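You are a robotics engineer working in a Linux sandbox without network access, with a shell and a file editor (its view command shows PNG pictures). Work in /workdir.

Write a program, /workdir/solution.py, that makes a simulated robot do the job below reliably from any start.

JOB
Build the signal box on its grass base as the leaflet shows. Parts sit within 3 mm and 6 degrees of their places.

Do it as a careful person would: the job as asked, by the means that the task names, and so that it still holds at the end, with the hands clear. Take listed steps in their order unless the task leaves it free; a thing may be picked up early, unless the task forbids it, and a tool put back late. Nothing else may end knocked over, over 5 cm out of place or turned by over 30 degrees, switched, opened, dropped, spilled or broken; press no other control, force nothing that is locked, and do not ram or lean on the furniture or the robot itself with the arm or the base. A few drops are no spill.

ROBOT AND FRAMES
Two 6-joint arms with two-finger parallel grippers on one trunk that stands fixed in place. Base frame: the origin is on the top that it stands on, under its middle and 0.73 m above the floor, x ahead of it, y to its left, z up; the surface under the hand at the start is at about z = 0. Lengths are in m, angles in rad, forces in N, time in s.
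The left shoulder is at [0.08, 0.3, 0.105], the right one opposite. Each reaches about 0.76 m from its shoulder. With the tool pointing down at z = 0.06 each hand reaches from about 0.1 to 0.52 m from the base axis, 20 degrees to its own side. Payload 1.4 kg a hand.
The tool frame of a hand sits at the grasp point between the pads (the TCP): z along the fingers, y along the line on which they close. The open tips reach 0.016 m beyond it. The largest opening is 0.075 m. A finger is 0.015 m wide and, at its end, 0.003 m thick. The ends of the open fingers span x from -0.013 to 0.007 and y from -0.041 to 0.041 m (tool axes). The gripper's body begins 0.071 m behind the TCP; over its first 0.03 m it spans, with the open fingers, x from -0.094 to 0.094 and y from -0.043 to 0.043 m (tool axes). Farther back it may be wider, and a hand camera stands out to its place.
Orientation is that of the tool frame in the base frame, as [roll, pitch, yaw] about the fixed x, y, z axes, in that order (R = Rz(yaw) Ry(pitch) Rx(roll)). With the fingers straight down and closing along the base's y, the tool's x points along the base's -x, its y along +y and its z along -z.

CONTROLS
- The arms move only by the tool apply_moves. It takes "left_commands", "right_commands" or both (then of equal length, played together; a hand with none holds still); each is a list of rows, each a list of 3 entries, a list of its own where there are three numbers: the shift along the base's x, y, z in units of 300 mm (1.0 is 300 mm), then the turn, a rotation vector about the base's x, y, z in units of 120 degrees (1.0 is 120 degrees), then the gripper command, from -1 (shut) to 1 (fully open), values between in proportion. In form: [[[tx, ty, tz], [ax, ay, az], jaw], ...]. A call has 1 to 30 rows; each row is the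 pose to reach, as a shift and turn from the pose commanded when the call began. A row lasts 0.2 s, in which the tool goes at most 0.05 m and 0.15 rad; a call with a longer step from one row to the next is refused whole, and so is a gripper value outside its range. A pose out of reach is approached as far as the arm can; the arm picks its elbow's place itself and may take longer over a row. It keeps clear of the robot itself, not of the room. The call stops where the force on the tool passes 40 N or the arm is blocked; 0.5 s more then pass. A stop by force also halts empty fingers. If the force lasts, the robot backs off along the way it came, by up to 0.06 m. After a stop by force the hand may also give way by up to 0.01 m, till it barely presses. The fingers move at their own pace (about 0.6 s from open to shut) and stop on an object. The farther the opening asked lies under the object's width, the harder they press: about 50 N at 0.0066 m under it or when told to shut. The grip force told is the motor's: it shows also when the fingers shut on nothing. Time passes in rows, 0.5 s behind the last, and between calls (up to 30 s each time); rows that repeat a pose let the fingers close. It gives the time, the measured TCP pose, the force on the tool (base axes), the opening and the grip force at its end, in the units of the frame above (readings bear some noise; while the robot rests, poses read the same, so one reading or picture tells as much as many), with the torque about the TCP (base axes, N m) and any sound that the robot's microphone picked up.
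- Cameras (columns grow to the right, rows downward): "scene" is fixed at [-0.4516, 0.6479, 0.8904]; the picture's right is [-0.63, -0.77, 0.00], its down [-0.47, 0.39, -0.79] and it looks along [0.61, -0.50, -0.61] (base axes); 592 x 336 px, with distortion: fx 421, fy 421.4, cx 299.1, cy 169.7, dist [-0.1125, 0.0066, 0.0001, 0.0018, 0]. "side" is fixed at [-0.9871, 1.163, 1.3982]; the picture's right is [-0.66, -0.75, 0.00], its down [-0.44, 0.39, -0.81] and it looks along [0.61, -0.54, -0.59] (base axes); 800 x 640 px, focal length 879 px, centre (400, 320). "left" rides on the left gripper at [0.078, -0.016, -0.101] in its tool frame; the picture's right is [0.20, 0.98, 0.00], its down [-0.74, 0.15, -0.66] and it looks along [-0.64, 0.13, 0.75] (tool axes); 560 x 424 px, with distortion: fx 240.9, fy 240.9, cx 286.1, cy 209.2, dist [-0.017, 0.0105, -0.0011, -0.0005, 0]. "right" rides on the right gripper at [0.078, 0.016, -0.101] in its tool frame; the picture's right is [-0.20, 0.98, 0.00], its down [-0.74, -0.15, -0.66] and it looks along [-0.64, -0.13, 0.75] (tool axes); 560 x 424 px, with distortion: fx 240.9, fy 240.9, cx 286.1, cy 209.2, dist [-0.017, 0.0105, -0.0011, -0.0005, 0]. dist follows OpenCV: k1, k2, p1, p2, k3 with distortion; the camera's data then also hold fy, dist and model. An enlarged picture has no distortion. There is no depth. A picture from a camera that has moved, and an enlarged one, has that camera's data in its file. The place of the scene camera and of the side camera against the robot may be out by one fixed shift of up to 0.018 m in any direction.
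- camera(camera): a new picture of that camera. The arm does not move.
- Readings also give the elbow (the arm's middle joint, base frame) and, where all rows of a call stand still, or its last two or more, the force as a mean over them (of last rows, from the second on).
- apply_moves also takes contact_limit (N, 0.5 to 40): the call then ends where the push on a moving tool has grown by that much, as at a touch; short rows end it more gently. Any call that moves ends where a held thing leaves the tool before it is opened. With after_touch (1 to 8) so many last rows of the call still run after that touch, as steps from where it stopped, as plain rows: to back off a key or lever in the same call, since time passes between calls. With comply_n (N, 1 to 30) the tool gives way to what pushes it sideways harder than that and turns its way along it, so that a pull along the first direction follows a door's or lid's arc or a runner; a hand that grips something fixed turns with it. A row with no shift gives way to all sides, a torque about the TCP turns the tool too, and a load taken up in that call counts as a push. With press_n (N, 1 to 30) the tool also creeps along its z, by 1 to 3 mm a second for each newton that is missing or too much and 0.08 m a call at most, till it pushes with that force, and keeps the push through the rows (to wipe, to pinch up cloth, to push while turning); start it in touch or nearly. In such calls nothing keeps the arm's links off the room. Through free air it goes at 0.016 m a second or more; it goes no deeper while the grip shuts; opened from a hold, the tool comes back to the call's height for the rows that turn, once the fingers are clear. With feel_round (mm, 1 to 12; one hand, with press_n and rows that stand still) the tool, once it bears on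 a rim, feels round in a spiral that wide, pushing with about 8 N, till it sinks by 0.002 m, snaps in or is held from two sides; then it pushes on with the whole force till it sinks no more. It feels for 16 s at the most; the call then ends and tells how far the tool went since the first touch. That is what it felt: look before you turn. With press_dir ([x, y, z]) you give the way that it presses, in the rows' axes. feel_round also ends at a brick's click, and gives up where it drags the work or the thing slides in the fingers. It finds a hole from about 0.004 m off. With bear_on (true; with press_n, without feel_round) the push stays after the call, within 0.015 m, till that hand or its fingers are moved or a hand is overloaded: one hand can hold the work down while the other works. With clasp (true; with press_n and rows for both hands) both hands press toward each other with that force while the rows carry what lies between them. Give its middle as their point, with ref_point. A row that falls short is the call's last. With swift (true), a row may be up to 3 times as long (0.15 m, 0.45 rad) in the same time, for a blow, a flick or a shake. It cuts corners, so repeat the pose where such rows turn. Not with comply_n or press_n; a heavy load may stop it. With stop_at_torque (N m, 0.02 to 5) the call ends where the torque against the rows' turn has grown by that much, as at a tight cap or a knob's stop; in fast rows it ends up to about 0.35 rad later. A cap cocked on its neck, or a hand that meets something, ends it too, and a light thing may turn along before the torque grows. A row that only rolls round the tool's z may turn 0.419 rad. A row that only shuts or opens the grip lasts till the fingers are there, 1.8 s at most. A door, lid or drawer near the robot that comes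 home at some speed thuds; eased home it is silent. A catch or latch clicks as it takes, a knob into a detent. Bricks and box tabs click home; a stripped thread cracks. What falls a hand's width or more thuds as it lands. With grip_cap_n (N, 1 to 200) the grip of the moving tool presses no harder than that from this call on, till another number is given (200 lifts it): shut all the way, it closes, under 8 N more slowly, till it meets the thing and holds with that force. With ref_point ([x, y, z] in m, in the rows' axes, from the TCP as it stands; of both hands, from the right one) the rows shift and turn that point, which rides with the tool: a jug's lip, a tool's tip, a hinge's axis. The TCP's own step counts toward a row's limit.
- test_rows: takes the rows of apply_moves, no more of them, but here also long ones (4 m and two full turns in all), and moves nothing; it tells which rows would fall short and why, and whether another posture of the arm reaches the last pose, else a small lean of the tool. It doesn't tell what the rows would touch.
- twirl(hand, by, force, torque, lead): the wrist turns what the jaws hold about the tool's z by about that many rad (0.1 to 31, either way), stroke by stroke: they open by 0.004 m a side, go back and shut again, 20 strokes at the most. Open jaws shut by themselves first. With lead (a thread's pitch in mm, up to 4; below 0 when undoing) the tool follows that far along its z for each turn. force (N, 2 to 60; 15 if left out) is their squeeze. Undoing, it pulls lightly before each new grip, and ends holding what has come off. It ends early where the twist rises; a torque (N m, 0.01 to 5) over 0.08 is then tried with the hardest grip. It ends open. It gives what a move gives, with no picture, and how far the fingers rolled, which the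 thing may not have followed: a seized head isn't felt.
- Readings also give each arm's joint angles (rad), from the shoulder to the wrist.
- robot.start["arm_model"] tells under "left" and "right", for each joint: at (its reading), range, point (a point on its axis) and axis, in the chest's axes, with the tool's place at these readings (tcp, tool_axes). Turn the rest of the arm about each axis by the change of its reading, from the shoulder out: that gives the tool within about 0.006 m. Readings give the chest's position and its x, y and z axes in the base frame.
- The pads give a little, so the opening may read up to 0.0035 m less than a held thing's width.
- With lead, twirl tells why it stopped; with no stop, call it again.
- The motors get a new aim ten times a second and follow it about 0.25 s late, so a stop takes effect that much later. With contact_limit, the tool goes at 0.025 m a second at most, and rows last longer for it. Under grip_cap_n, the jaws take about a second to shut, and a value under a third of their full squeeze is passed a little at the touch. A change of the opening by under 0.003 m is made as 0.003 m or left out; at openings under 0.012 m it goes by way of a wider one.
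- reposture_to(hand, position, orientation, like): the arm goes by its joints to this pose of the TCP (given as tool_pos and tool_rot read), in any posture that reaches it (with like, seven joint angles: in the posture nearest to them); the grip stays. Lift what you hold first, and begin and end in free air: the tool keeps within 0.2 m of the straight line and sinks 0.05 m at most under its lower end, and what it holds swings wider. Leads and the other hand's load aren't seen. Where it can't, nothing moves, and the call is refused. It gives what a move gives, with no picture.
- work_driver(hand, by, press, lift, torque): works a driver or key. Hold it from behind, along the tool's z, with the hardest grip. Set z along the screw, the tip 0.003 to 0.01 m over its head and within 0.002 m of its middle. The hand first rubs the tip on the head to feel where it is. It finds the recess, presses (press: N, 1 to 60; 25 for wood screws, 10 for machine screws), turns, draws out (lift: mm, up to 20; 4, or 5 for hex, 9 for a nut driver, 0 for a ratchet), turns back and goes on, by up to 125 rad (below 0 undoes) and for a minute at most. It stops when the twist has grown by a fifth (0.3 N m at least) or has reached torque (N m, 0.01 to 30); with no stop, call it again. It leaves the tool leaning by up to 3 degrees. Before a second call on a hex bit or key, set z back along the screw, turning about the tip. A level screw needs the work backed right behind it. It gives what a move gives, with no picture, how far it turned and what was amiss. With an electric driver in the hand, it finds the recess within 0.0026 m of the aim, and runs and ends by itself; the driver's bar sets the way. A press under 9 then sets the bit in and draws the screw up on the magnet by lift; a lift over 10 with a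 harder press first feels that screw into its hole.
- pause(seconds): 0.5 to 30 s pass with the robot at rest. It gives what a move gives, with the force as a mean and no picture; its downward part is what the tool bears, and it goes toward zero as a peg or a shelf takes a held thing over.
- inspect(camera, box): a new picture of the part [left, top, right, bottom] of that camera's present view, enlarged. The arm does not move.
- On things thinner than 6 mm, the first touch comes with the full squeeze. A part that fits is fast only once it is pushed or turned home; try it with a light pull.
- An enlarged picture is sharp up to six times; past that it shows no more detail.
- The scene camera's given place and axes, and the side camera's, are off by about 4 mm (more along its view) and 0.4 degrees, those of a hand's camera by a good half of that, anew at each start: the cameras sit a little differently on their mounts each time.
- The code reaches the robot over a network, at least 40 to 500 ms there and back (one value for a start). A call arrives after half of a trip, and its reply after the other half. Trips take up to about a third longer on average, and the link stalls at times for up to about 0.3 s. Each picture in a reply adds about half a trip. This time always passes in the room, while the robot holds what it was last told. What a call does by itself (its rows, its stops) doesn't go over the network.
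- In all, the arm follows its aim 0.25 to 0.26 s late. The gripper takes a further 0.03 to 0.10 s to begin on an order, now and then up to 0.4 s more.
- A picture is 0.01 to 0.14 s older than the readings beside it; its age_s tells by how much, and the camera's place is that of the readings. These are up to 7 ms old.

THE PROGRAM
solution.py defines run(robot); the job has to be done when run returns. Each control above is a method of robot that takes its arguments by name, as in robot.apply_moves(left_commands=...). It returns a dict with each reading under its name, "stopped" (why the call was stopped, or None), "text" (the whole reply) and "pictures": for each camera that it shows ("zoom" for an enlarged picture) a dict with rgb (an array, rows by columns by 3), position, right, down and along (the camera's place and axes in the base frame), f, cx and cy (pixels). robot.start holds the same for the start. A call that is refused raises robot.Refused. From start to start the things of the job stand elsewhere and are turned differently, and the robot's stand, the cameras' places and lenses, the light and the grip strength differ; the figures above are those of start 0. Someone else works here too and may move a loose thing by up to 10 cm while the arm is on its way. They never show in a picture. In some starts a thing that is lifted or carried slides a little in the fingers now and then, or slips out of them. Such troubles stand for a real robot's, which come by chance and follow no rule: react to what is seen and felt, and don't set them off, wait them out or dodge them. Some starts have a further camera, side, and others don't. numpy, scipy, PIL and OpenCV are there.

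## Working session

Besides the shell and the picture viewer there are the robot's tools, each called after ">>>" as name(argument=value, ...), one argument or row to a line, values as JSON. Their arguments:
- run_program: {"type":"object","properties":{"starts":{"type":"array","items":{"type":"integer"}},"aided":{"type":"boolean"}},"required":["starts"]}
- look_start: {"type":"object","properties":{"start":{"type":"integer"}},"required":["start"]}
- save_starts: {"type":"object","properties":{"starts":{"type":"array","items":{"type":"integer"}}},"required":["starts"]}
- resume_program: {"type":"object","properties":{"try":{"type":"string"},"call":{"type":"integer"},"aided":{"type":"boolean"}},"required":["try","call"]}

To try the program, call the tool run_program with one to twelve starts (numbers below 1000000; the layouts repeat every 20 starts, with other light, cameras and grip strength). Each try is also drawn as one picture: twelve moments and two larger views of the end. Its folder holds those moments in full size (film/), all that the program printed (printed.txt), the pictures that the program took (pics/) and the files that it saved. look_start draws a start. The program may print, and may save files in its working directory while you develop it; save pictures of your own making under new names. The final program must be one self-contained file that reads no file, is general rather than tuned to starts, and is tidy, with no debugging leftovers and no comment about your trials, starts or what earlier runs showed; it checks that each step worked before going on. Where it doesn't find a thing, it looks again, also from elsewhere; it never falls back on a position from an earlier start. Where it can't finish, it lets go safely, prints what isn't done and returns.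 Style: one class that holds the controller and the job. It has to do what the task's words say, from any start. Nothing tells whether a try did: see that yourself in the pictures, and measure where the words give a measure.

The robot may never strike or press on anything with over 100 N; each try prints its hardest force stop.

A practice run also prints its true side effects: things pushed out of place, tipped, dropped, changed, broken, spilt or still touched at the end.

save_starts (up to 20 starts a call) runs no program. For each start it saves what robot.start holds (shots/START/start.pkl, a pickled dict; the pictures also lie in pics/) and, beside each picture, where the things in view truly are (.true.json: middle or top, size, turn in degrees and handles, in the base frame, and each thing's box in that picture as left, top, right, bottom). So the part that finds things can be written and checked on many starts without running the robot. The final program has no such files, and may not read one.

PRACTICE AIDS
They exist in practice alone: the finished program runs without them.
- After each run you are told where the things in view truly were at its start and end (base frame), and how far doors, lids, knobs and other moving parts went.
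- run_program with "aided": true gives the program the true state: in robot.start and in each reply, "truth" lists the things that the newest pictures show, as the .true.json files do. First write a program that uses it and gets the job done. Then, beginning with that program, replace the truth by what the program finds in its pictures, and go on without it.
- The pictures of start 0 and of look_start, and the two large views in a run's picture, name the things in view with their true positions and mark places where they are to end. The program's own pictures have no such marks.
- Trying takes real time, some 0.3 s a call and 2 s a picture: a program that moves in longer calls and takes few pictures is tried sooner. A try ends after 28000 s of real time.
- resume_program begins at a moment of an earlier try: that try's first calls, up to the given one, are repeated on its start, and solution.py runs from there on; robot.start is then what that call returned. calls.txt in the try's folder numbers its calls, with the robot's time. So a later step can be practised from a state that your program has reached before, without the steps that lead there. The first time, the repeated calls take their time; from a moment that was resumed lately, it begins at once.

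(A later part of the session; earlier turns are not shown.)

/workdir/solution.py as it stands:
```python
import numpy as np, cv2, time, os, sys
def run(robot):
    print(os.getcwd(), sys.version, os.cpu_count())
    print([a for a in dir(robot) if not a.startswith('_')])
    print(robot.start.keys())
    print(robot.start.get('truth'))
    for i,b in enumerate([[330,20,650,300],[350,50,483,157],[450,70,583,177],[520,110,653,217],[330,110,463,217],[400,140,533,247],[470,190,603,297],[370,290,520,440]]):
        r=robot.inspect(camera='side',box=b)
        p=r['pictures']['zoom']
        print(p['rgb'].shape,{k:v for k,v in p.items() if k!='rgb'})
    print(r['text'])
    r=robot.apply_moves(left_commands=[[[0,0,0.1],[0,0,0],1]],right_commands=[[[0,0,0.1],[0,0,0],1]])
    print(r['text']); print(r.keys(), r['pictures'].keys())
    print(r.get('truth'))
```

```bash
cd /workdir; ls -R runs/003_start1; cut -c1-700 runs/003_start1/printed.txt; cat runs/003_start1/calls.txt
```

```text
runs/003_start1:
calls.txt
film
film.png
pics
printed.txt
solution.py

runs/003_start1/film:
00_0s.png
01_0s.png
02_0s.png
03_0s.png
04_0s.png
05_0s.png
06_4s.png
07_4s.png
08_4s.png
09_4s.png
10_4s.png
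11_4s.png

runs/003_start1/pics:
000_left.json
000_left.png
000_right.json
000_right.png
000_scene.json
000_scene.png
000_side.json
000_side.png
001_zoom.json
001_zoom.png
002_zoom.json
002_zoom.png
003_zoom.json
003_zoom.png
004_zoom.json
004_zoom.png
005_zoom.json
005_zoom.png
006_zoom.json
006_zoom.png
007_zoom.json
007_zoom.png
008_zoom.json
008_zoom.png
/workdir/runs/003_start1 3.13.15 (main, Aug  5 2026, 12:25:43) [GCC 15.3.0] 2
['Refused', 'start']
dict_keys(['stopped', 'text', 'time', 'left_tool_pos', 'left_tool_rot', 'left_ft_force', 'left_torque', 'left_opening', 'left_gripper_force', 'left_joint angles', 'left_elbow', 'right_tool_pos', 'right_tool_rot', 'right_ft_force', 'right_torque', 'right_opening', 'right_gripper_force', 'right_joint angles', 'right_elbow', 'chest position', 'chest axes', 'truth', 'pictures', 'arm_model'])
[{'name': 'signal box base', 'centre': [0.282, 0.075, 0.035], 'size': [0.204, 0.132, 0.07], 'yaw': -5.0, 'tilt': 0, 'foot_top_z': [0.0, 0.07]}, {'name': 'brick staircase', 'centre': [0.354, -0.253, 0.047], 'size': [0.022, 0.086, 0.078], 'yaw': -90.0, 'tilt': 0, 'foot_top_z': [0.008, 0.086]}, {'name': 'window wall', 'centre': [0.339, 0.437, 0.035], 'size': [0.103, 0.005, 0.054], 'yaw': -90.0, 'tilt': 0, 'foot_top_z': [0.008, 0.062]}, {'name': 'long plain wall', 'centre': [0.392, 0.437, 0.035], 'size': [0.103, 0.005, 0.054], 'yaw': -90.0, 'tilt': 0, 'foot_top_z': [0.008, 0.062]}, {'name': 'door wall', 'centre': [0.364, 0.343, 0.035], 'size': [0.055, 0.005, 0.054], 'yaw': 0.0, 'tilt': 0, 'foot_
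(640, 800, 3) {'position': array([-0.0201,  0.0193,  1.069 ]), 'right': array([ 0.395 , -0.9187,  0.    ]), 'down': array([-0.8681, -0.3732, -0.3272]), 'along': array([ 0.3006,  0.1292, -0.945 ]), 'f': 1585.0, 'cx': 194.3, 'cy': 685.7, 'age_s': 0.044}
(640, 800, 3) {'position': array([-0.0201,  0.0193,  1.069 ]), 'right': array([ 0.395 , -0.9187,  0.    ]), 'down': array([-0.8681, -0.3732, -0.3272]), 'along': array([ 0.3006,  0.1292, -0.945 ]), 'f': 4147.6, 'cx': 301.3, 'cy': 1615.0, 'age_s': 0.033}
(640, 800, 3) {'position': array([-0.0201,  0.0193,  1.069 ]), 'right': array([ 0.395 , -0.9187,  0.    ]), 'down': array([-0.8681, -0.3732, -0.3272]), 'along': array([ 0.3006,  0.1292, -0.945 ]), 'f': 4147.6, 'cx': -296.8, 'cy': 1495.3, 'age_s': 0.045}
(640, 800, 3) {'position': array([-0.0201,  0.0193,  1.069 ]), 'right': array([ 0.395 , -0.9187,  0.    ]), 'down': array([-0.8681, -0.3732, -0.3272]), 'along': array([ 0.3006,  0.1292, -0.945 ]), 'f': 4147.6, 'cx': -715.5, 'cy': 1256.1, 'age_s': 0.024}
(640, 800, 3) {'position': array([-0.0201,  0.0193,  1.069 ]), 'right': array([ 0.395 , -0.9187,  0.    ]), 'down': array([-0.8681, -0.3732, -0.3272]), 'along': array([ 0.3006,  0.1292, -0.945 ]), 'f': 4147.6, 'cx': 420.9, 'cy': 1256.1, 'age_s': 0.027}
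(640, 800, 3) {'position': array([-0.0201,  0.0193,  1.069 ]), 'right': array([ 0.395 , -0.9187,  0.    ]), 'down': array([-0.8681, -0.3732, -0.3272]), 'along': array([ 0.3006,  0.1292, -0.945 ]), 'f': 4147.6, 'cx': 2.2, 'cy': 1076.6, 'age_s': 0.029}
(640, 800, 3) {'position': array([-0.0201,  0.0193,  1.069 ]), 'right': array([ 0.395 , -0.9187,  0.    ]), 'down': array([-0.8681, -0.3732, -0.3272]), 'along': array([ 0.3006,  0.1292, -0.945 ]), 'f': 4147.6, 'cx': -416.4, 'cy': 777.6, 'age_s': 0.041}
(640, 800, 3) {'position': array([-0.0201,  0.0193,  1.069 ]), 'right': array([ 0.395 , -0.9187,  0.    ]), 'down': array([-0.8681, -0.3732, -0.3272]), 'along': array([ 0.3006,  0.1292, -0.945 ]), 'f': 2958.6, 'cx': 208.0, 'cy': 128.0, 'age_s': 0.03}
4.27 times; it has an f, cx and cy of its own
time: 3.9
left_tool_pos: [0.181, 0.5316, 0.1624]
left_tool_rot: [3.126, 0.002, -3.13]
left_ft_force: [-0.2, -0.3, -0.3]
left_torque: [-0.01, 0.0, 0.03]
left_opening: 0.0751
left_gripper_force: 0.1
left_joint angles: [-0.948, 0.044, 0.0, 1.632, 1.452, 1.58, -0.935]
left_elbow: [0.078, 0.326, 0.3691]
right_tool_pos: [0.4033, -0.296, 0.1549]
right_tool_rot: [3.131, 0.026, 3.133]
right_ft_force: [-1.5, -0.6, -0.2]
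right_torque: [0.02, 0.0, 0.0]
right_opening: 0.0751
right_gripper_force: 0.0
right_joint angles: [0.005, 0.447, 0.0, 1.152, 1.517, 1.56, 0.014]
right_elbow: [0.1941, -0.299, 0.3428]
right hand out of reach, approached as far as the arm can: row 1 (row 1: joint 4 at its end (1 is at the shoulder); short by 0.009 m and 0.0 rad)
left joints allow a turn about the tool's z of: [1.047, -3.142]
right joints allow a turn about the tool's z of: [2.094, -2.094]
chest position: [0.0, -0.0001, 0.1051]
chest axes: [[1.0, 0.0, 0.0], [0.0, 1.0, 0.0], [0.0, 0.0, 1.0]]
dict_keys(['stopped', 'text', 'time', 'left_tool_pos', 'left_tool_rot', 'left_ft_force', 'left_torque', 'left_opening', 'left_gripper_force', 'left_joint angles', 'left_elbow', 'right_tool_pos', 'right_tool_rot', 'right_ft_force', 'right_torque', 'right_opening', 'right_gripper_force', 'right_joint angles', 'right_elbow', 'right hand out of reach, approached as far as the arm can', "left joints allow a turn about the tool's z of", "right joints allow a turn about the tool's z of", 'chest position', 'chest axes', 'truth', 'pictures']) dict_keys([])
[{'name': 'signal box base', 'centre': [0.282, 0.075, 0.035], 'size': [0.204, 0.132, 0.07], 'yaw': -5.0, 'tilt': 0, 'foot_top_z': [0.0, 0.07]}, {'name': 'brick staircase', 'centre': [0.354, -0.253, 0.047], 'size': [0.022, 0.086, 0.078], 'yaw': -90.0, 'tilt': 0, 'foot_top_z': [0.008, 0.086]}, {'name': 'window wall', 'centre': [0.339, 0.437, 0.035], 'size': [0.103, 0.005, 0.054], 'yaw': -90.0, 'tilt': 0, 'foot_top_z': [0.008, 0.062]}, {'name': 'long plain wall', 'centre': [0.392, 0.437, 0.035], 'size': [0.103, 0.005, 0.054], 'yaw': -90.0, 'tilt': 0, 'foot_top_z': [0.008, 0.062]}, {'name': 'door wall', 'centre': [0.364, 0.343, 0.035], 'size': [0.055, 0.005, 0.054], 'yaw': 0.0, 'tilt':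 0, 'foot_
1 0.2 s inspect
2 0.6 s inspect
3 0.9 s inspect
4 1.3 s inspect
5 1.7 s inspect
6 2.1 s inspect
7 2.4 s inspect
8 2.8 s inspect
9 3.9 s apply_moves
```

View /workdir/runs/003_start1/pics/001_zoom.png

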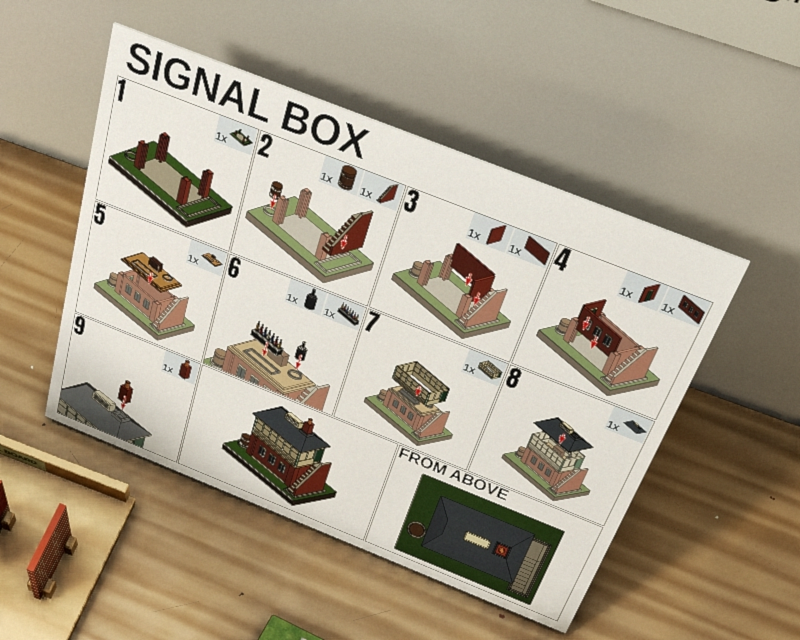

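View /workdir/runs/003_start1/pics/002_zoom.png

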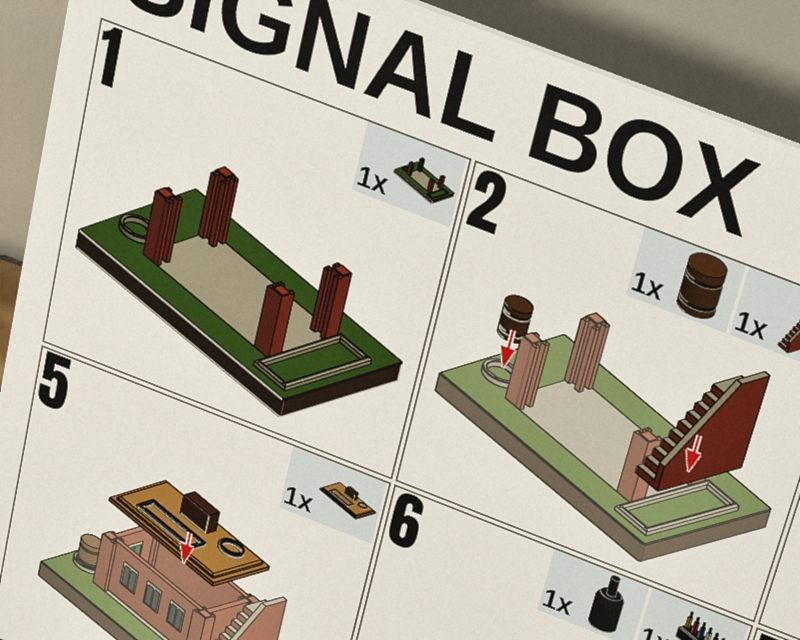

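View /workdir/runs/003_start1/pics/008_zoom.png

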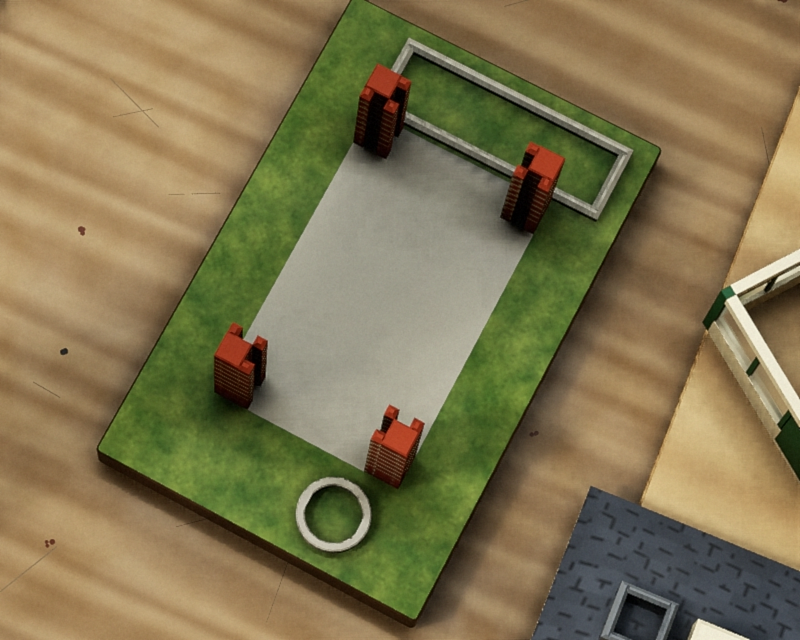

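View /workdir/runs/003_start1/film.png

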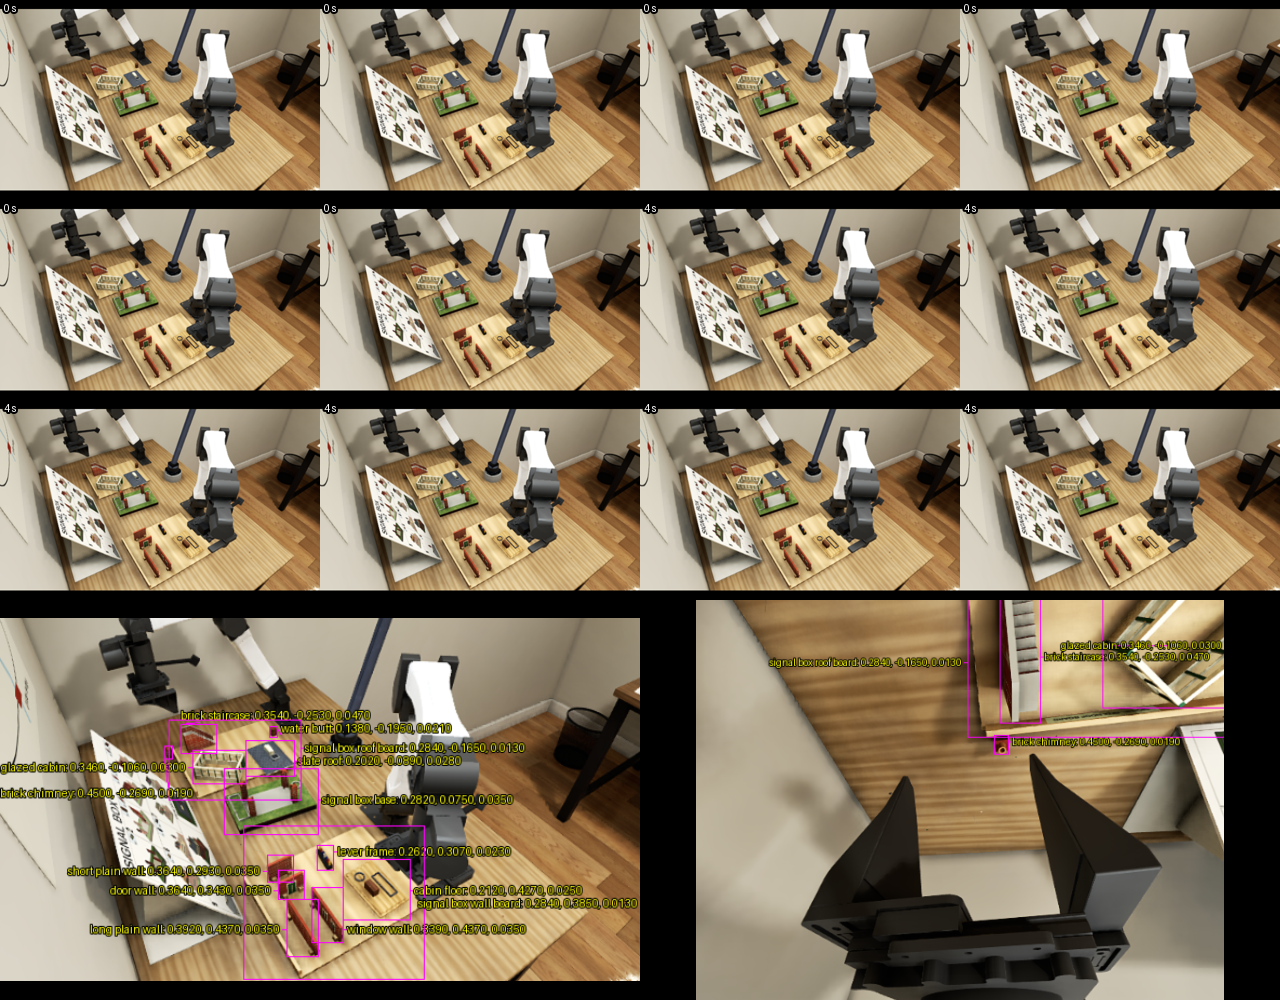

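View /workdir/runs/003_start1/pics/003_zoom.png

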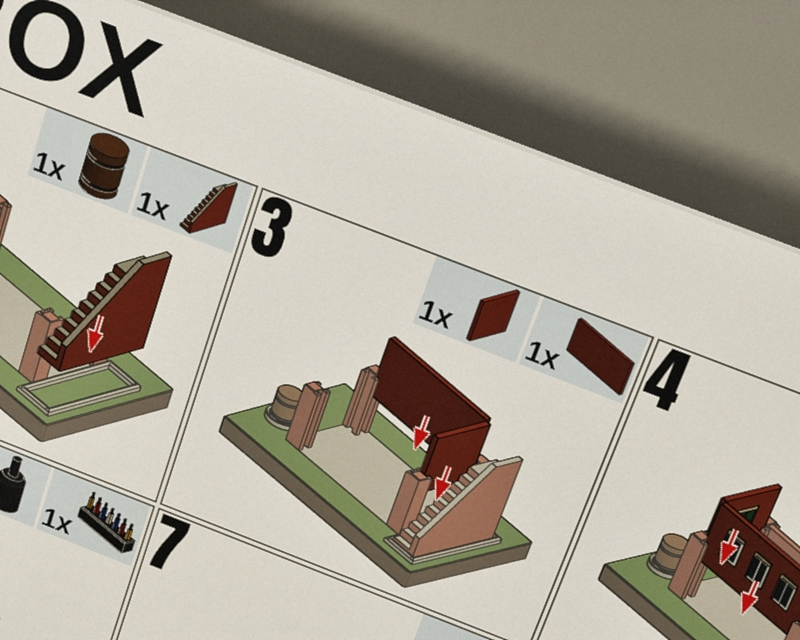

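View /workdir/runs/003_start1/pics/004_zoom.png

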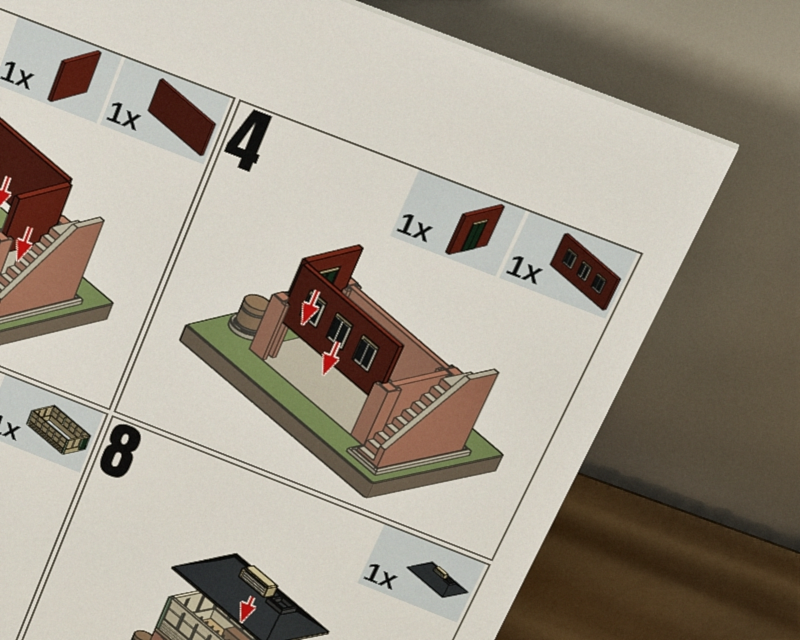

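View /workdir/runs/003_start1/pics/005_zoom.png

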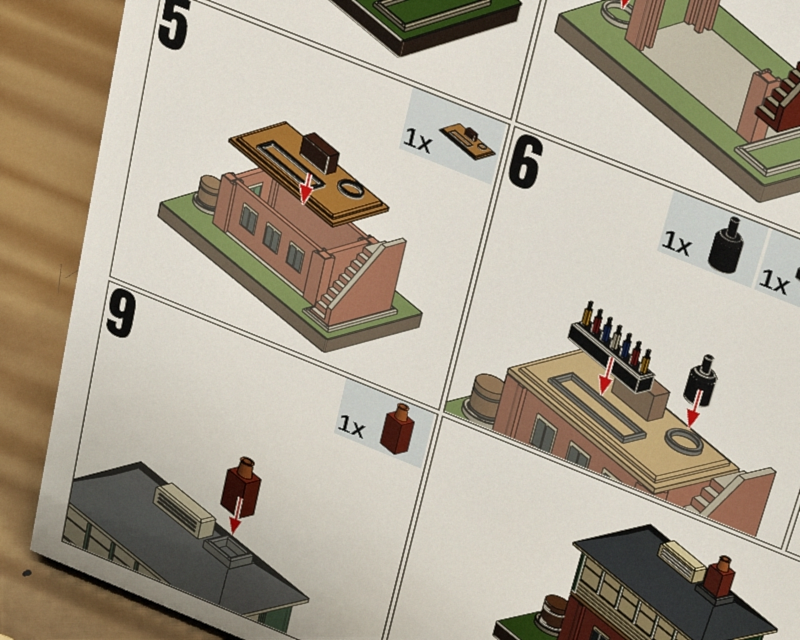

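View /workdir/runs/003_start1/pics/006_zoom.png

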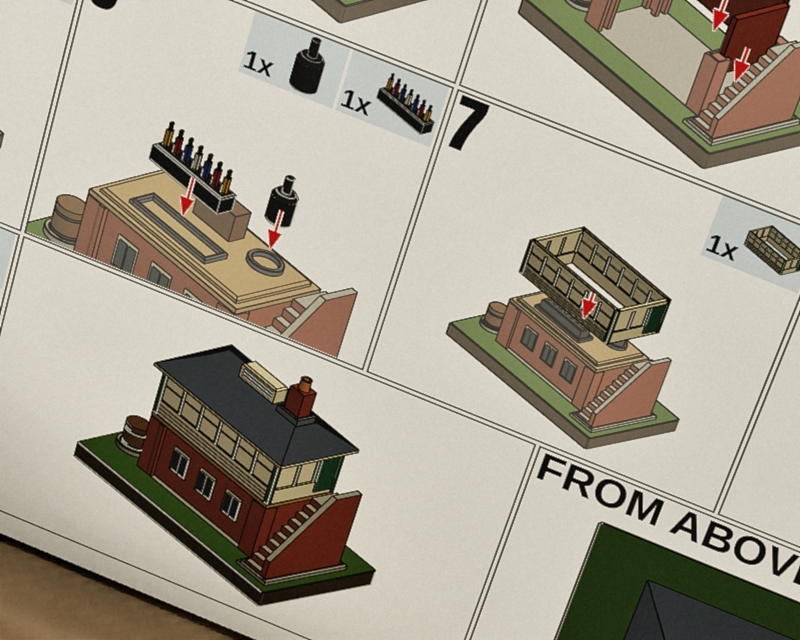

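View /workdir/runs/003_start1/pics/007_zoom.png

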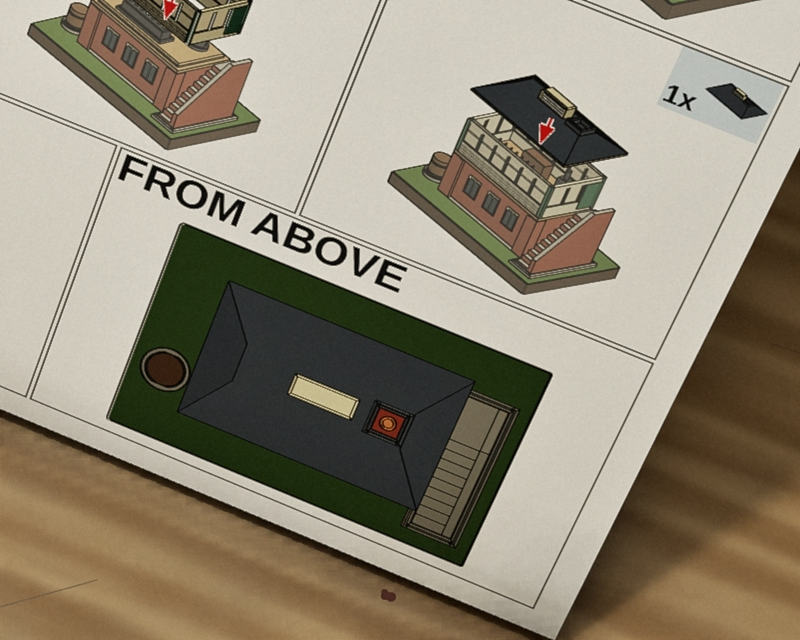

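```bash
mkdir -p /workdir/dev; cd /workdir/dev; cat > kin.py <<'E'
import numpy as np, cv2
from scipy.spatial.transform import Rotation as Rot
def rodr(v):
    return cv2.Rodrigues(np.asarray(v,float).reshape(3,1))[0]
def rvec(R):
    return Rot.from_matrix(R).as_rotvec()
def pose(R=None,p=(0,0,0)):
    T=np.eye(4)
    if R is not None: T[:3,:3]=R
    T[:3,3]=p
    return T
def inv(T):
    return pose(T[:3,:3].T,-T[:3,:3].T@T[:3,3])
def rpy(r): return Rot.from_euler('xyz',r).as_matrix()
DOWN=np.diag([-1.,1,-1])
J=[0,1,3,4,5,6]
class Arm:
    def __init__(s,start,h):
        m=start['arm_model'][h]; c=np.array(start['chest position'])
        s.at=np.array(m['at'])[J]; s.rng=np.array(m['range'])[J]
        s.pt=np.array(m['point'])[J]+c; ax=np.array(m['axis'])[J]; s.ax=ax/np.linalg.norm(ax,axis=1)[:,None]
        U,_,V=np.linalg.svd(np.array(m['tool_axes']).T)
        s.T0=pose(U@V,np.array(m['tcp'])+c)
    def fk(s,q,jac=False):
        T=np.eye(4); P=[];A=[]
        for i in range(6):
            P.append(T[:3,:3]@s.pt[i]+T[:3,3]);A.append(T[:3,:3]@s.ax[i])
            R=rodr(s.ax[i]*(q[i]-s.at[i])); T=T@pose(R,s.pt[i]-R@s.pt[i])
        T=T@s.T0
        if not jac: return T
        A=np.array(A);P=np.array(P)
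        return T,np.r_[np.cross(A,T[:3,3]-P).T,A.T],P
    def ik(s,T,q0=None):
        if q0 is None:
            q0=s.at.copy(); d=T[:3,3]-s.pt[0]; q0[0]=np.arctan2(d[1],d[0])*s.ax[0,2]
        q=np.array(q0,float)
        for it in range(60):
            F,Jm,_=s.fk(q,True)
            e=np.r_[T[:3,3]-F[:3,3],0.2*rvec(T[:3,:3]@F[:3,:3].T)]
            if np.abs(e).max()<1e-5: return q
            Jm[3:]*=0.2
            d=Jm.T@np.linalg.solve(Jm@Jm.T+1e-5*np.eye(6),e)
            q+=d/max(1,np.abs(d).max()/0.5)
        return None
    def margin(s,q):
        return -9 if q is None else np.minimum(q-s.rng[:,0],s.rng[:,1]-q).min()
E
cat > t1.py <<'E'
from kin import *
import pickle
np.set_printoptions(precision=4,suppress=True,linewidth=200)
for st in (0,1,18):
    d=pickle.load(open(f'../shots/{st}/start.pkl','rb'))
    for h in('left','right'):
        a=Arm(d,h); q=np.array(d[h+'_joint angles'])[J]
        T=a.fk(q); print(st,h,T[:3,3]-d[h+'_tool_pos'],rvec(T[:3,:3]@rpy(d[h+'_tool_rot']).T), a.ax[:,:].round(2).tolist())
d=pickle.load(open(f'../shots/0/start.pkl','rb'));a=Arm(d,'left')
for tilt in (-45,-30,-15,0,15,30,45,60,90):
  for yaw in (0,90):
    print('tilt',tilt,'yaw',yaw)
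    for z in (0.02,0.06,0.1,0.14,0.18,0.22,0.26,0.3):
        row=[]
        for r in np.arange(0.05,0.8,0.01):
            R=rodr([0,-np.radians(tilt),0])@rodr([0,0,np.radians(yaw)])@DOWN
            q=a.ik(pose(R,[0.06+r,0.3,z]))
            if a.margin(q)>0: row.append(r)
        print('   z',z,(round(row[0],2),round(row[-1],2),len(row)) if row else None,end='')
    print()
E
python3 t1.py | sed 's/np.float64//g'
```

```text
0 left [0.     0.0008 0.0003] [-0.0003 -0.0016  0.0004] [[0.0, 0.0, -1.0], [0.0, 1.0, 0.0], [0.0, 1.0, 0.0], [0.0, 1.0, 0.0], [1.0, -0.0, 0.01], [-0.01, 0.01, 1.0]]
0 right [ 0.0001 -0.      0.0004] [-0.0008 -0.0004 -0.0004] [[0.0, 0.0, 1.0], [-0.0, 1.0, 0.0], [-0.0, 1.0, 0.0], [-0.0, 1.0, 0.0], [-1.0, -0.0, -0.01], [0.01, 0.01, -1.0]]
1 left [ 0.0001 -0.      0.0001] [ 0.0011 -0.0002  0.0002] [[0.0, 0.0, -1.0], [-0.81, 0.58, 0.0], [-0.81, 0.58, 0.0], [-0.81, 0.58, 0.0], [0.58, 0.81, -0.01], [0.01, 0.0, 1.0]]
1 right [-0.0003  0.     -0.0004] [ 0.0002  0.0026 -0.0004] [[0.0, 0.0, 1.0], [-0.0, 1.0, 0.0], [-0.0, 1.0, 0.0], [-0.0, 1.0, 0.0], [-1.0, -0.0, -0.01], [0.01, 0.01, -1.0]]
18 left [-0.0004  0.0002  0.0001] [0.0013 0.0003 0.0004] [[0.0, 0.0, -1.0], [-0.86, 0.52, 0.0], [-0.86, 0.52, 0.0], [-0.86, 0.52, 0.0], [0.52, 0.86, -0.01], [0.01, 0.0, 1.0]]
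18 right [ 0.0001  0.0001 -0.0001] [ 0.0002  0.0004 -0.0005] [[0.0, 0.0, 1.0], [-0.0, 1.0, 0.0], [-0.0, 1.0, 0.0], [-0.0, 1.0, 0.0], [-1.0, -0.0, -0.0], [0.0, 0.01, -1.0]]
tilt -45 yaw 0
   z 0.02 ((0.05), (0.21), 17)   z 0.06 ((0.05), (0.15), 11)   z 0.1 None   z 0.14 None   z 0.18 None   z 0.22 None   z 0.26 None   z 0.3 None
tilt -45 yaw 90
   z 0.02 ((0.05), (0.2), 16)   z 0.06 ((0.05), (0.09), 5)   z 0.1 None   z 0.14 None   z 0.18 None   z 0.22 None   z 0.26 None   z 0.3 None
tilt -30 yaw 0
   z 0.02 ((0.05), (0.29), 25)   z 0.06 ((0.05), (0.24), 20)   z 0.1 ((0.06), (0.14), 9)   z 0.14 None   z 0.18 None   z 0.22 None   z 0.26 None   z 0.3 None
tilt -30 yaw 90
   z 0.02 ((0.05), (0.3), 26)   z 0.06 ((0.05), (0.24), 20)   z 0.1 None   z 0.14 None   z 0.18 None   z 0.22 None   z 0.26 None   z 0.3 None
tilt -15 yaw 0
   z 0.02 ((0.05), (0.38), 34)   z 0.06 ((0.05), (0.35), 31)   z 0.1 ((0.05), (0.29), 25)   z 0.14 None   z 0.18 None   z 0.22 None   z 0.26 None   z 0.3 None
tilt -15 yaw 90
   z 0.02 ((0.05), (0.41), 37)   z 0.06 ((0.05), (0.37), 33)   z 0.1 ((0.09), (0.31), 23)   z 0.14 None   z 0.18 None   z 0.22 None   z 0.26 None   z 0.3 None
tilt 0 yaw 0
   z 0.02 ((0.05), (0.46), 42)   z 0.06 ((0.05), (0.44), 40)   z 0.1 ((0.05), (0.41), 37)   z 0.14 ((0.09), (0.36), 28)   z 0.18 ((0.21), (0.23), 3)   z 0.22 None   z 0.26 None   z 0.3 None
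tilt 0 yaw 90
   z 0.02 ((0.05), (0.5), 46)   z 0.06 ((0.05), (0.48), 44)   z 0.1 ((0.07), (0.45), 39)   z 0.14 ((0.12), (0.4), 29)   z 0.18 ((0.25), (0.27), 3)   z 0.22 None   z 0.26 None   z 0.3 None
tilt 15 yaw 0
   z 0.02 ((0.05), (0.53), 49)   z 0.06 ((0.05), (0.51), 47)   z 0.1 ((0.05), (0.49), 45)   z 0.14 ((0.06), (0.47), 42)   z 0.18 ((0.1), (0.43), 34)   z 0.22 ((0.17), (0.36), 20)   z 0.26 None   z 0.3 None
tilt 15 yaw 90
   z 0.02 ((0.05), (0.57), 53)   z 0.06 ((0.05), (0.56), 52)   z 0.1 ((0.07), (0.54), 48)   z 0.14 ((0.1), (0.52), 43)   z 0.18 ((0.13), (0.48), 36)   z 0.22 ((0.19), (0.42), 24)   z 0.26 None   z 0.3 None
tilt 30 yaw 0
   z 0.02 ((0.06), (0.59), 54)   z 0.06 ((0.05), (0.58), 54)   z 0.1 ((0.05), (0.56), 52)   z 0.14 ((0.05), (0.54), 50)   z 0.18 ((0.07), (0.51), 45)   z 0.22 ((0.1), (0.48), 39)   z 0.26 ((0.14), (0.44), 31)   z 0.3 ((0.23), (0.35), 13)
tilt 30 yaw 90
   z 0.02 ((0.05), (0.63), 59)   z 0.06 ((0.08), (0.62), 55)   z 0.1 ((0.09), (0.61), 53)   z 0.14 ((0.11), (0.59), 49)   z 0.18 ((0.12), (0.56), 45)   z 0.22 ((0.14), (0.54), 41)   z 0.26 ((0.17), (0.5), 34)   z 0.3 ((0.22), (0.44), 23)
tilt 45 yaw 0
   z 0.02 ((0.13), (0.66), 54)   z 0.06 ((0.11), (0.65), 55)   z 0.1 ((0.07), (0.63), 57)   z 0.14 ((0.05), (0.61), 57)   z 0.18 ((0.05), (0.59), 55)   z 0.22 ((0.06), (0.56), 51)   z 0.26 ((0.08), (0.53), 46)   z 0.3 ((0.11), (0.49), 39)
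tilt 45 yaw 90
   z 0.02 ((0.05), (0.69), 65)   z 0.06 ((0.11), (0.68), 58)   z 0.1 ((0.12), (0.67), 56)   z 0.14 ((0.13), (0.66), 54)   z 0.18 ((0.14), (0.64), 51)   z 0.22 ((0.14), (0.61), 48)   z 0.26 ((0.15), (0.58), 44)   z 0.3 ((0.16), (0.55), 40)
tilt 60 yaw 0
   z 0.02 ((0.25), (0.71), 47)   z 0.06 ((0.18), (0.7), 53)   z 0.1 ((0.15), (0.69), 55)   z 0.14 ((0.12), (0.68), 57)   z 0.18 ((0.06), (0.66), 61)   z 0.22 ((0.05), (0.64), 60)   z 0.26 ((0.05), (0.61), 57)   z 0.3 ((0.05), (0.58), 54)
tilt 60 yaw 90
   z 0.02 ((0.08), (0.74), 51)   z 0.06 ((0.08), (0.73), 60)   z 0.1 ((0.14), (0.72), 59)   z 0.14 ((0.15), (0.71), 57)   z 0.18 ((0.15), (0.7), 56)   z 0.22 ((0.16), (0.68), 53)   z 0.26 ((0.16), (0.66), 51)   z 0.3 ((0.16), (0.63), 48)
tilt 90 yaw 0
   z 0.02 ((0.5), (0.77), 28)   z 0.06 ((0.44), (0.77), 34)   z 0.1 ((0.34), (0.77), 44)   z 0.14 ((0.3), (0.77), 48)   z 0.18 ((0.23), (0.76), 54)   z 0.22 ((0.2), (0.75), 56)   z 0.26 ((0.17), (0.73), 57)   z 0.3 ((0.11), (0.71), 61)
tilt 90 yaw 90
   z 0.02 ((0.1), (0.76), 25)   z 0.06 ((0.1), (0.77), 31)   z 0.1 ((0.1), (0.77), 34)   z 0.14 ((0.34), (0.77), 44)   z 0.18 ((0.3), (0.76), 47)   z 0.22 ((0.21), (0.76), 56)   z 0.26 ((0.17), (0.75), 59)   z 0.3 ((0.17), (0.73), 57)
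```

```bash
cd /workdir/dev; cat > base0.py <<'E'
import pickle, time
class B:
    def __init__(s,robot):
        s.r=robot; s.last=dict(robot.start); s.arm={h:Arm(robot.start,h) for h in('left','right')}
        s.cmd={h:s.read(h) for h in s.arm}; s.jaw={h:1. for h in s.arm}; s.log=[]; s.n=0
    def read(s,h): return pose(rpy(s.last[h+'_tool_rot']),s.last[h+'_tool_pos'])
    def q(s,h): return np.array(s.last[h+'_joint angles'])[J]
    def rec(s,kind,r,**k):
        s.n+=1
        d={a:b for a,b in r.items() if a not in('pictures',)}
        d.update(kind=kind,n=s.n,cmd={h:s.cmd[h].copy() for h in s.cmd},**k); s.log.append(d)
    def rows(s,h,Ts,jaw=None,**k):
        if jaw is not None: s.jaw[h]=jaw
        for i in range(0,len(Ts),30):
            C=s.cmd[h]
            rows=[[((T[:3,3]-C[:3,3])/0.3).tolist(),(rvec(T[:3,:3]@C[:3,:3].T)/np.radians(120)).tolist(),s.jaw[h]] for T in Ts[i:i+30]]
            r=s.r.apply_moves(**{h+'_commands':rows},**k); s.last.update(r); s.cmd[h]=Ts[i:i+30][-1].copy()
            s.rec('move',r,h=h)
            if r['stopped']: print('STOP',r['stopped']); s.cmd[h]=s.read(h); return r
            for a in r:
                if 'reach' in a: print(a,r[a])
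        return r
    def line(s,h,T,step=0.03,hold=1,**k):
        C=s.cmd[h]; v=rvec(T[:3,:3]@C[:3,:3].T); d=T[:3,3]-C[:3,3]
        n=int(max(np.linalg.norm(d)/step,np.linalg.norm(v)/0.13))+1
        return s.rows(h,[pose(rodr(v*i/n)@C[:3,:3],C[:3,3]+d*i/n) for i in range(1,n+1)]+[T]*hold,**k)
    def joint(s,h,T,**k):
        a=s.arm[h]; q0=a.ik(s.cmd[h],s.q(h)); q1=a.ik(T)
        if a.margin(q1)<0: print('unreachable',T[:3,3],q1); return None
        n=int(np.abs(q1-q0).sum()/0.08)+1
        return s.rows(h,[a.fk(q0+(q1-q0)*i/n) for i in range(1,n+1)]+[T],**k)
    def err(s,h,T=None):
        T=s.cmd[h] if T is None else T
        M=s.read(h); return np.r_[(M[:3,3]-T[:3,3])*1000,np.degrees(rvec(M[:3,:3]@T[:3,:3].T))]
    def cam(s,c,box=None):
        r=s.r.camera(camera=c) if box is None else s.r.inspect(camera=c,box=[int(b) for b in box])
        s.last.update(r); p=list(r['pictures'].values())[0]
        s.rec('pic',r,cam=c,box=box,pic=p); return p
    def save(s): pickle.dump(dict(log=s.log,start=s.r.start),open('log.pkl','wb'))
    def tool(s,h,p,yaw=0,tilt=0,side=0):
        b=s.arm[h].pt[0]; az=np.arctan2(p[1]-b[1],p[0]-b[0])
        return pose(rodr([0,0,az])@rodr([0,-np.radians(tilt),0])@rodr([np.radians(side),0,0])@rodr([0,0,np.radians(yaw)])@DOWN,p)
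    def zoom_at(s,c,p,X,z=3):
        d=np.array(X)-p['position']; u=p['cx']+p['f']*(d@p['right'])/(d@p['along']); v=p['cy']+p['f']*(d@p['down'])/(d@p['along'])
        H,W=p['rgb'].shape[:2]; w,hh=W/z,H/z
        l=np.clip(u-w/2,0,W-w); t=np.clip(v-hh/2,0,H-hh)
        return s.cam(c,[l,t,l+w,t+hh])
np.set_printoptions(precision=2,suppress=True,linewidth=200)
E
cat > e1.py <<'E'
def run(robot):
    s=B(robot); h='left'
    t0=time.time()
    T=s.tool(h,[0.28,0.1,0.13]); s.line(h,s.tool(h,[0.33,0.28,0.14])); s.joint(h,T); print('big',s.err(h), s.last['left_ft_force'])
    for ax in range(3):
        for d in [1,1,1,1,1,1,-1,-1,-1,-1,-1,-1,-1,-1,1,1]:
            T=s.cmd[h].copy(); T[ax,3]+=d*0.001; M0=s.read(h); r=s.line(h,T,hold=0)
            print(ax,d,'err',s.err(h),'moved',(s.read(h)[:3,3]-M0[:3,3])*1000,r['left_ft_force'],np.array(s.q(h))*100)
    print(time.time()-t0); t0=time.time()
    for i in range(3):
        r=robot.pause(seconds=1); s.last.update(r); print('pause',s.err(h))
    print(r['text'])
    p=s.cam(h); print(time.time()-t0); print(s.last['text'])
    s.zoom_at(h,p,[0.28,-0.03,0.03],2)
    print(time.time()-t0)
    ps=robot.start['pictures']['side']
    s.zoom_at('side',ps,[0.25,0.1,0.2],3)
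    s.zoom_at('scene',robot.start['pictures']['scene'],[0.25,0.1,0.2],2)
    s.save()
E
cat kin.py base0.py e1.py > ../solution.py
```

```text
(no output)
```

>>> run_program(
  starts=[10],
  aided=true,
)

```text
start 10: the program ran to its end; ended at 48 s after 57 calls; force stops 0; side effects: none; picture: runs/004_start10/film.png
truly, at the start (base frame, m): signal box base middle [0.282, -0.028, 0.035], turned -161.0 degrees; brick staircase middle [0.404, -0.403, 0.047], turned -90.0 degrees; window wall middle [0.389, 0.287, 0.035], turned -90.0 degrees; long plain wall middle [0.442, 0.287, 0.035], turned -90.0 degrees; door wall middle [0.414, 0.193, 0.035], turned 0.0 degrees; short plain wall middle [0.414, 0.143, 0.035], turned 0.0 degrees; cabin floor middle [0.262, 0.277, 0.025], turned -87.0 degrees; lever frame middle [0.312, 0.157, 0.023], turned -96.0 degrees; iron stove middle [0.153, 0.152, 0.017], turned -92.0 degrees; glazed cabin middle [0.409, -0.273, 0.03], turned -93.0 degrees; slate roof middle [0.26, -0.373, 0.028], turned 45.0 degrees; brick chimney middle [0.392, -0.171, 0.007], turned -30.0 degrees; water butt middle [0.166, -0.242, 0.013], turned -23.0 degrees; signal box roof board middle [0.334, -0.315, 0.013], turned -90.0 degrees; signal box wall board middle [0.334, 0.235, 0.013], turned -90.0 degrees; signal box leaflet middle [0.618, -0.131, 0.133], turned -93.0 degrees
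truly, at the end (base frame, m): signal box base middle [0.282, -0.028, 0.035], turned -161.0 degrees; brick staircase middle [0.404, -0.403, 0.047], turned -90.0 degrees; window wall middle [0.389, 0.287, 0.035], turned -90.0 degrees; long plain wall middle [0.442, 0.287, 0.035], turned -90.0 degrees; door wall middle [0.414, 0.193, 0.035], turned 0.0 degrees; short plain wall middle [0.414, 0.143, 0.035], turned 0.0 degrees; cabin floor middle [0.262, 0.277, 0.025], turned -87.0 degrees; lever frame middle [0.312, 0.157, 0.023], turned -96.0 degrees; iron stove middle [0.153, 0.152, 0.017], turned -92.0 degrees; glazed cabin middle [0.409, -0.273, 0.03], turned -93.0 degrees; slate roof middle [0.26, -0.373, 0.028], turned 45.0 degrees; brick chimney middle [0.392, -0.171, 0.007], turned -30.0 degrees; water butt middle [0.166, -0.242, 0.013], turned -23.0 degrees; signal box roof board middle [0.334, -0.315, 0.013], turned -90.0 degrees; signal box wall board middle [0.334, 0.235, 0.013], turned -90.0 degrees; signal box leaflet middle [0.618, -0.131, 0.133], turned -93.0 degrees
.2] [ 73.7  27.1 148.5 138.4 156.6   0. ]
2 1 err [ 0.4  -1.5  -1.4  -0.24  0.22 -0.  ] moved [-0.4  0.   0.5] [-1.1, 1.5, -0.1] [ 73.8  27.1 148.4 138.8 156.6   0. ]
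2 1 err [ 0.4  -1.1  -1.4  -0.24  0.22  0.06] moved [0.  0.4 1. ] [-0.8, 1.3, -0.8] [ 73.7  27.1 148.  139.3 156.6   0. ]
2 -1 err [ 0.4  -0.8  -0.4  -0.16  0.3   0.06] moved [0.  0.3 0. ] [0.9, -1.4, 0.1] [ 73.7  27.1 148.  139.3 156.6   0. ]
2 -1 err [ 0.4  -0.8   0.6  -0.16  0.3   0.06] moved [0. 0. 0.] [1.0, -0.4, 0.2] [ 73.7  27.1 148.  139.3 156.6   0. ]
2 -1 err [-1.1   0.    0.3   0.03  0.51 -0.06] moved [-1.5  0.8 -1.3] [1.2, -1.5, 0.7] [ 73.8  26.9 148.7 139.3 156.6   0. ]
2 -1 err [-1.1   0.1   1.1   0.03  0.51 -0.06] moved [ 0.   0.1 -0.2] [0.4, -0.4, 1.0] [ 73.8  26.9 148.7 139.3 156.6   0. ]
2 -1 err [-1.5   0.3   0.2   0.15  0.64  0.06] moved [-0.4  0.2 -1.9] [1.1, -1.5, 0.8] [ 73.8  26.9 149.6 138.6 156.6   0. ]
2 -1 err [-1.4   0.4   0.1   0.11  0.6   0.06] moved [ 0.1  0.1 -1.1] [0.8, -1.1, -0.6] [ 73.8  26.9 150.1 138.1 156.6   0. ]
2 -1 err [-1.3   0.    0.    0.11  0.6  -0.06] moved [ 0.1 -0.4 -1.1] [0.5, -1.0, 1.3] [ 73.8  26.9 150.4 137.7 156.6   0. ]
2 -1 err [-0.9  -0.1   0.4   0.03  0.51 -0.06] moved [ 0.4 -0.1 -0.6] [0.5, -1.1, 0.8] [ 73.8  26.9 150.6 137.4 156.6   0. ]
2 1 err [-1.    0.2  -0.8   0.03  0.51  0.06] moved [-0.1  0.3 -0.2] [1.7, -1.4, -0.3] [ 73.8  26.9 150.8 137.2 156.6   0. ]
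2 1 err [-0.9   0.2  -1.5   0.03  0.51  0.06] moved [0.1 0.  0.3] [-0.2, -0.2, -0.2] [ 73.7  26.9 150.6 137.4 156.6   0. ]
11.62994384765625
pause [-0.8   0.2  -1.4   0.03  0.51  0.06]
pause [-0.8   0.1  -1.3  -0.    0.39  0.06]
pause [-0.7   0.1  -1.2   0.04  0.35  0.06]
time: 47.1
left_tool_pos: [0.2793, 0.1001, 0.1288]
left_tool_rot: [-3.138, -0.005, 2.405]
left_ft_force: [0.8, -0.6, -0.8]
left_mean force: [0.02, -0.07, -0.44]
left_torque: [0.02, 0.0, 0.01]
left_opening: 0.0749
left_gripper_force: 0.1
left_joint angles: [0.737, 0.269, 0.0, 1.506, 1.374, 1.567, 0.0]
left_elbow: [0.127, 0.2401, 0.3599]
right_tool_pos: [0.3994, -0.2965, 0.1306]
right_tool_rot: [3.133, 0.005, 3.134]
right_ft_force: [-1.0, 0.7, -0.4]
right_mean force: [-0.33, -0.26, 0.03]
right_torque: [0.01, 0.0, 0.04]
right_opening: 0.0749
right_gripper_force: 0.0
right_joint angles: [0.005, 0.435, 0.0, 1.271, 1.431, 1.562, 0.01]
right_elbow: [0.191, -0.299, 0.3449]
chest position: [0.0, -0.0001, 0.1049]
chest axes: [[1.0, 0.0, 0.0], [0.0, 1.0, 0.0], [0.0, 0.0, 1.0]]
1.4619996547698975
taken
1.7873144149780273
```

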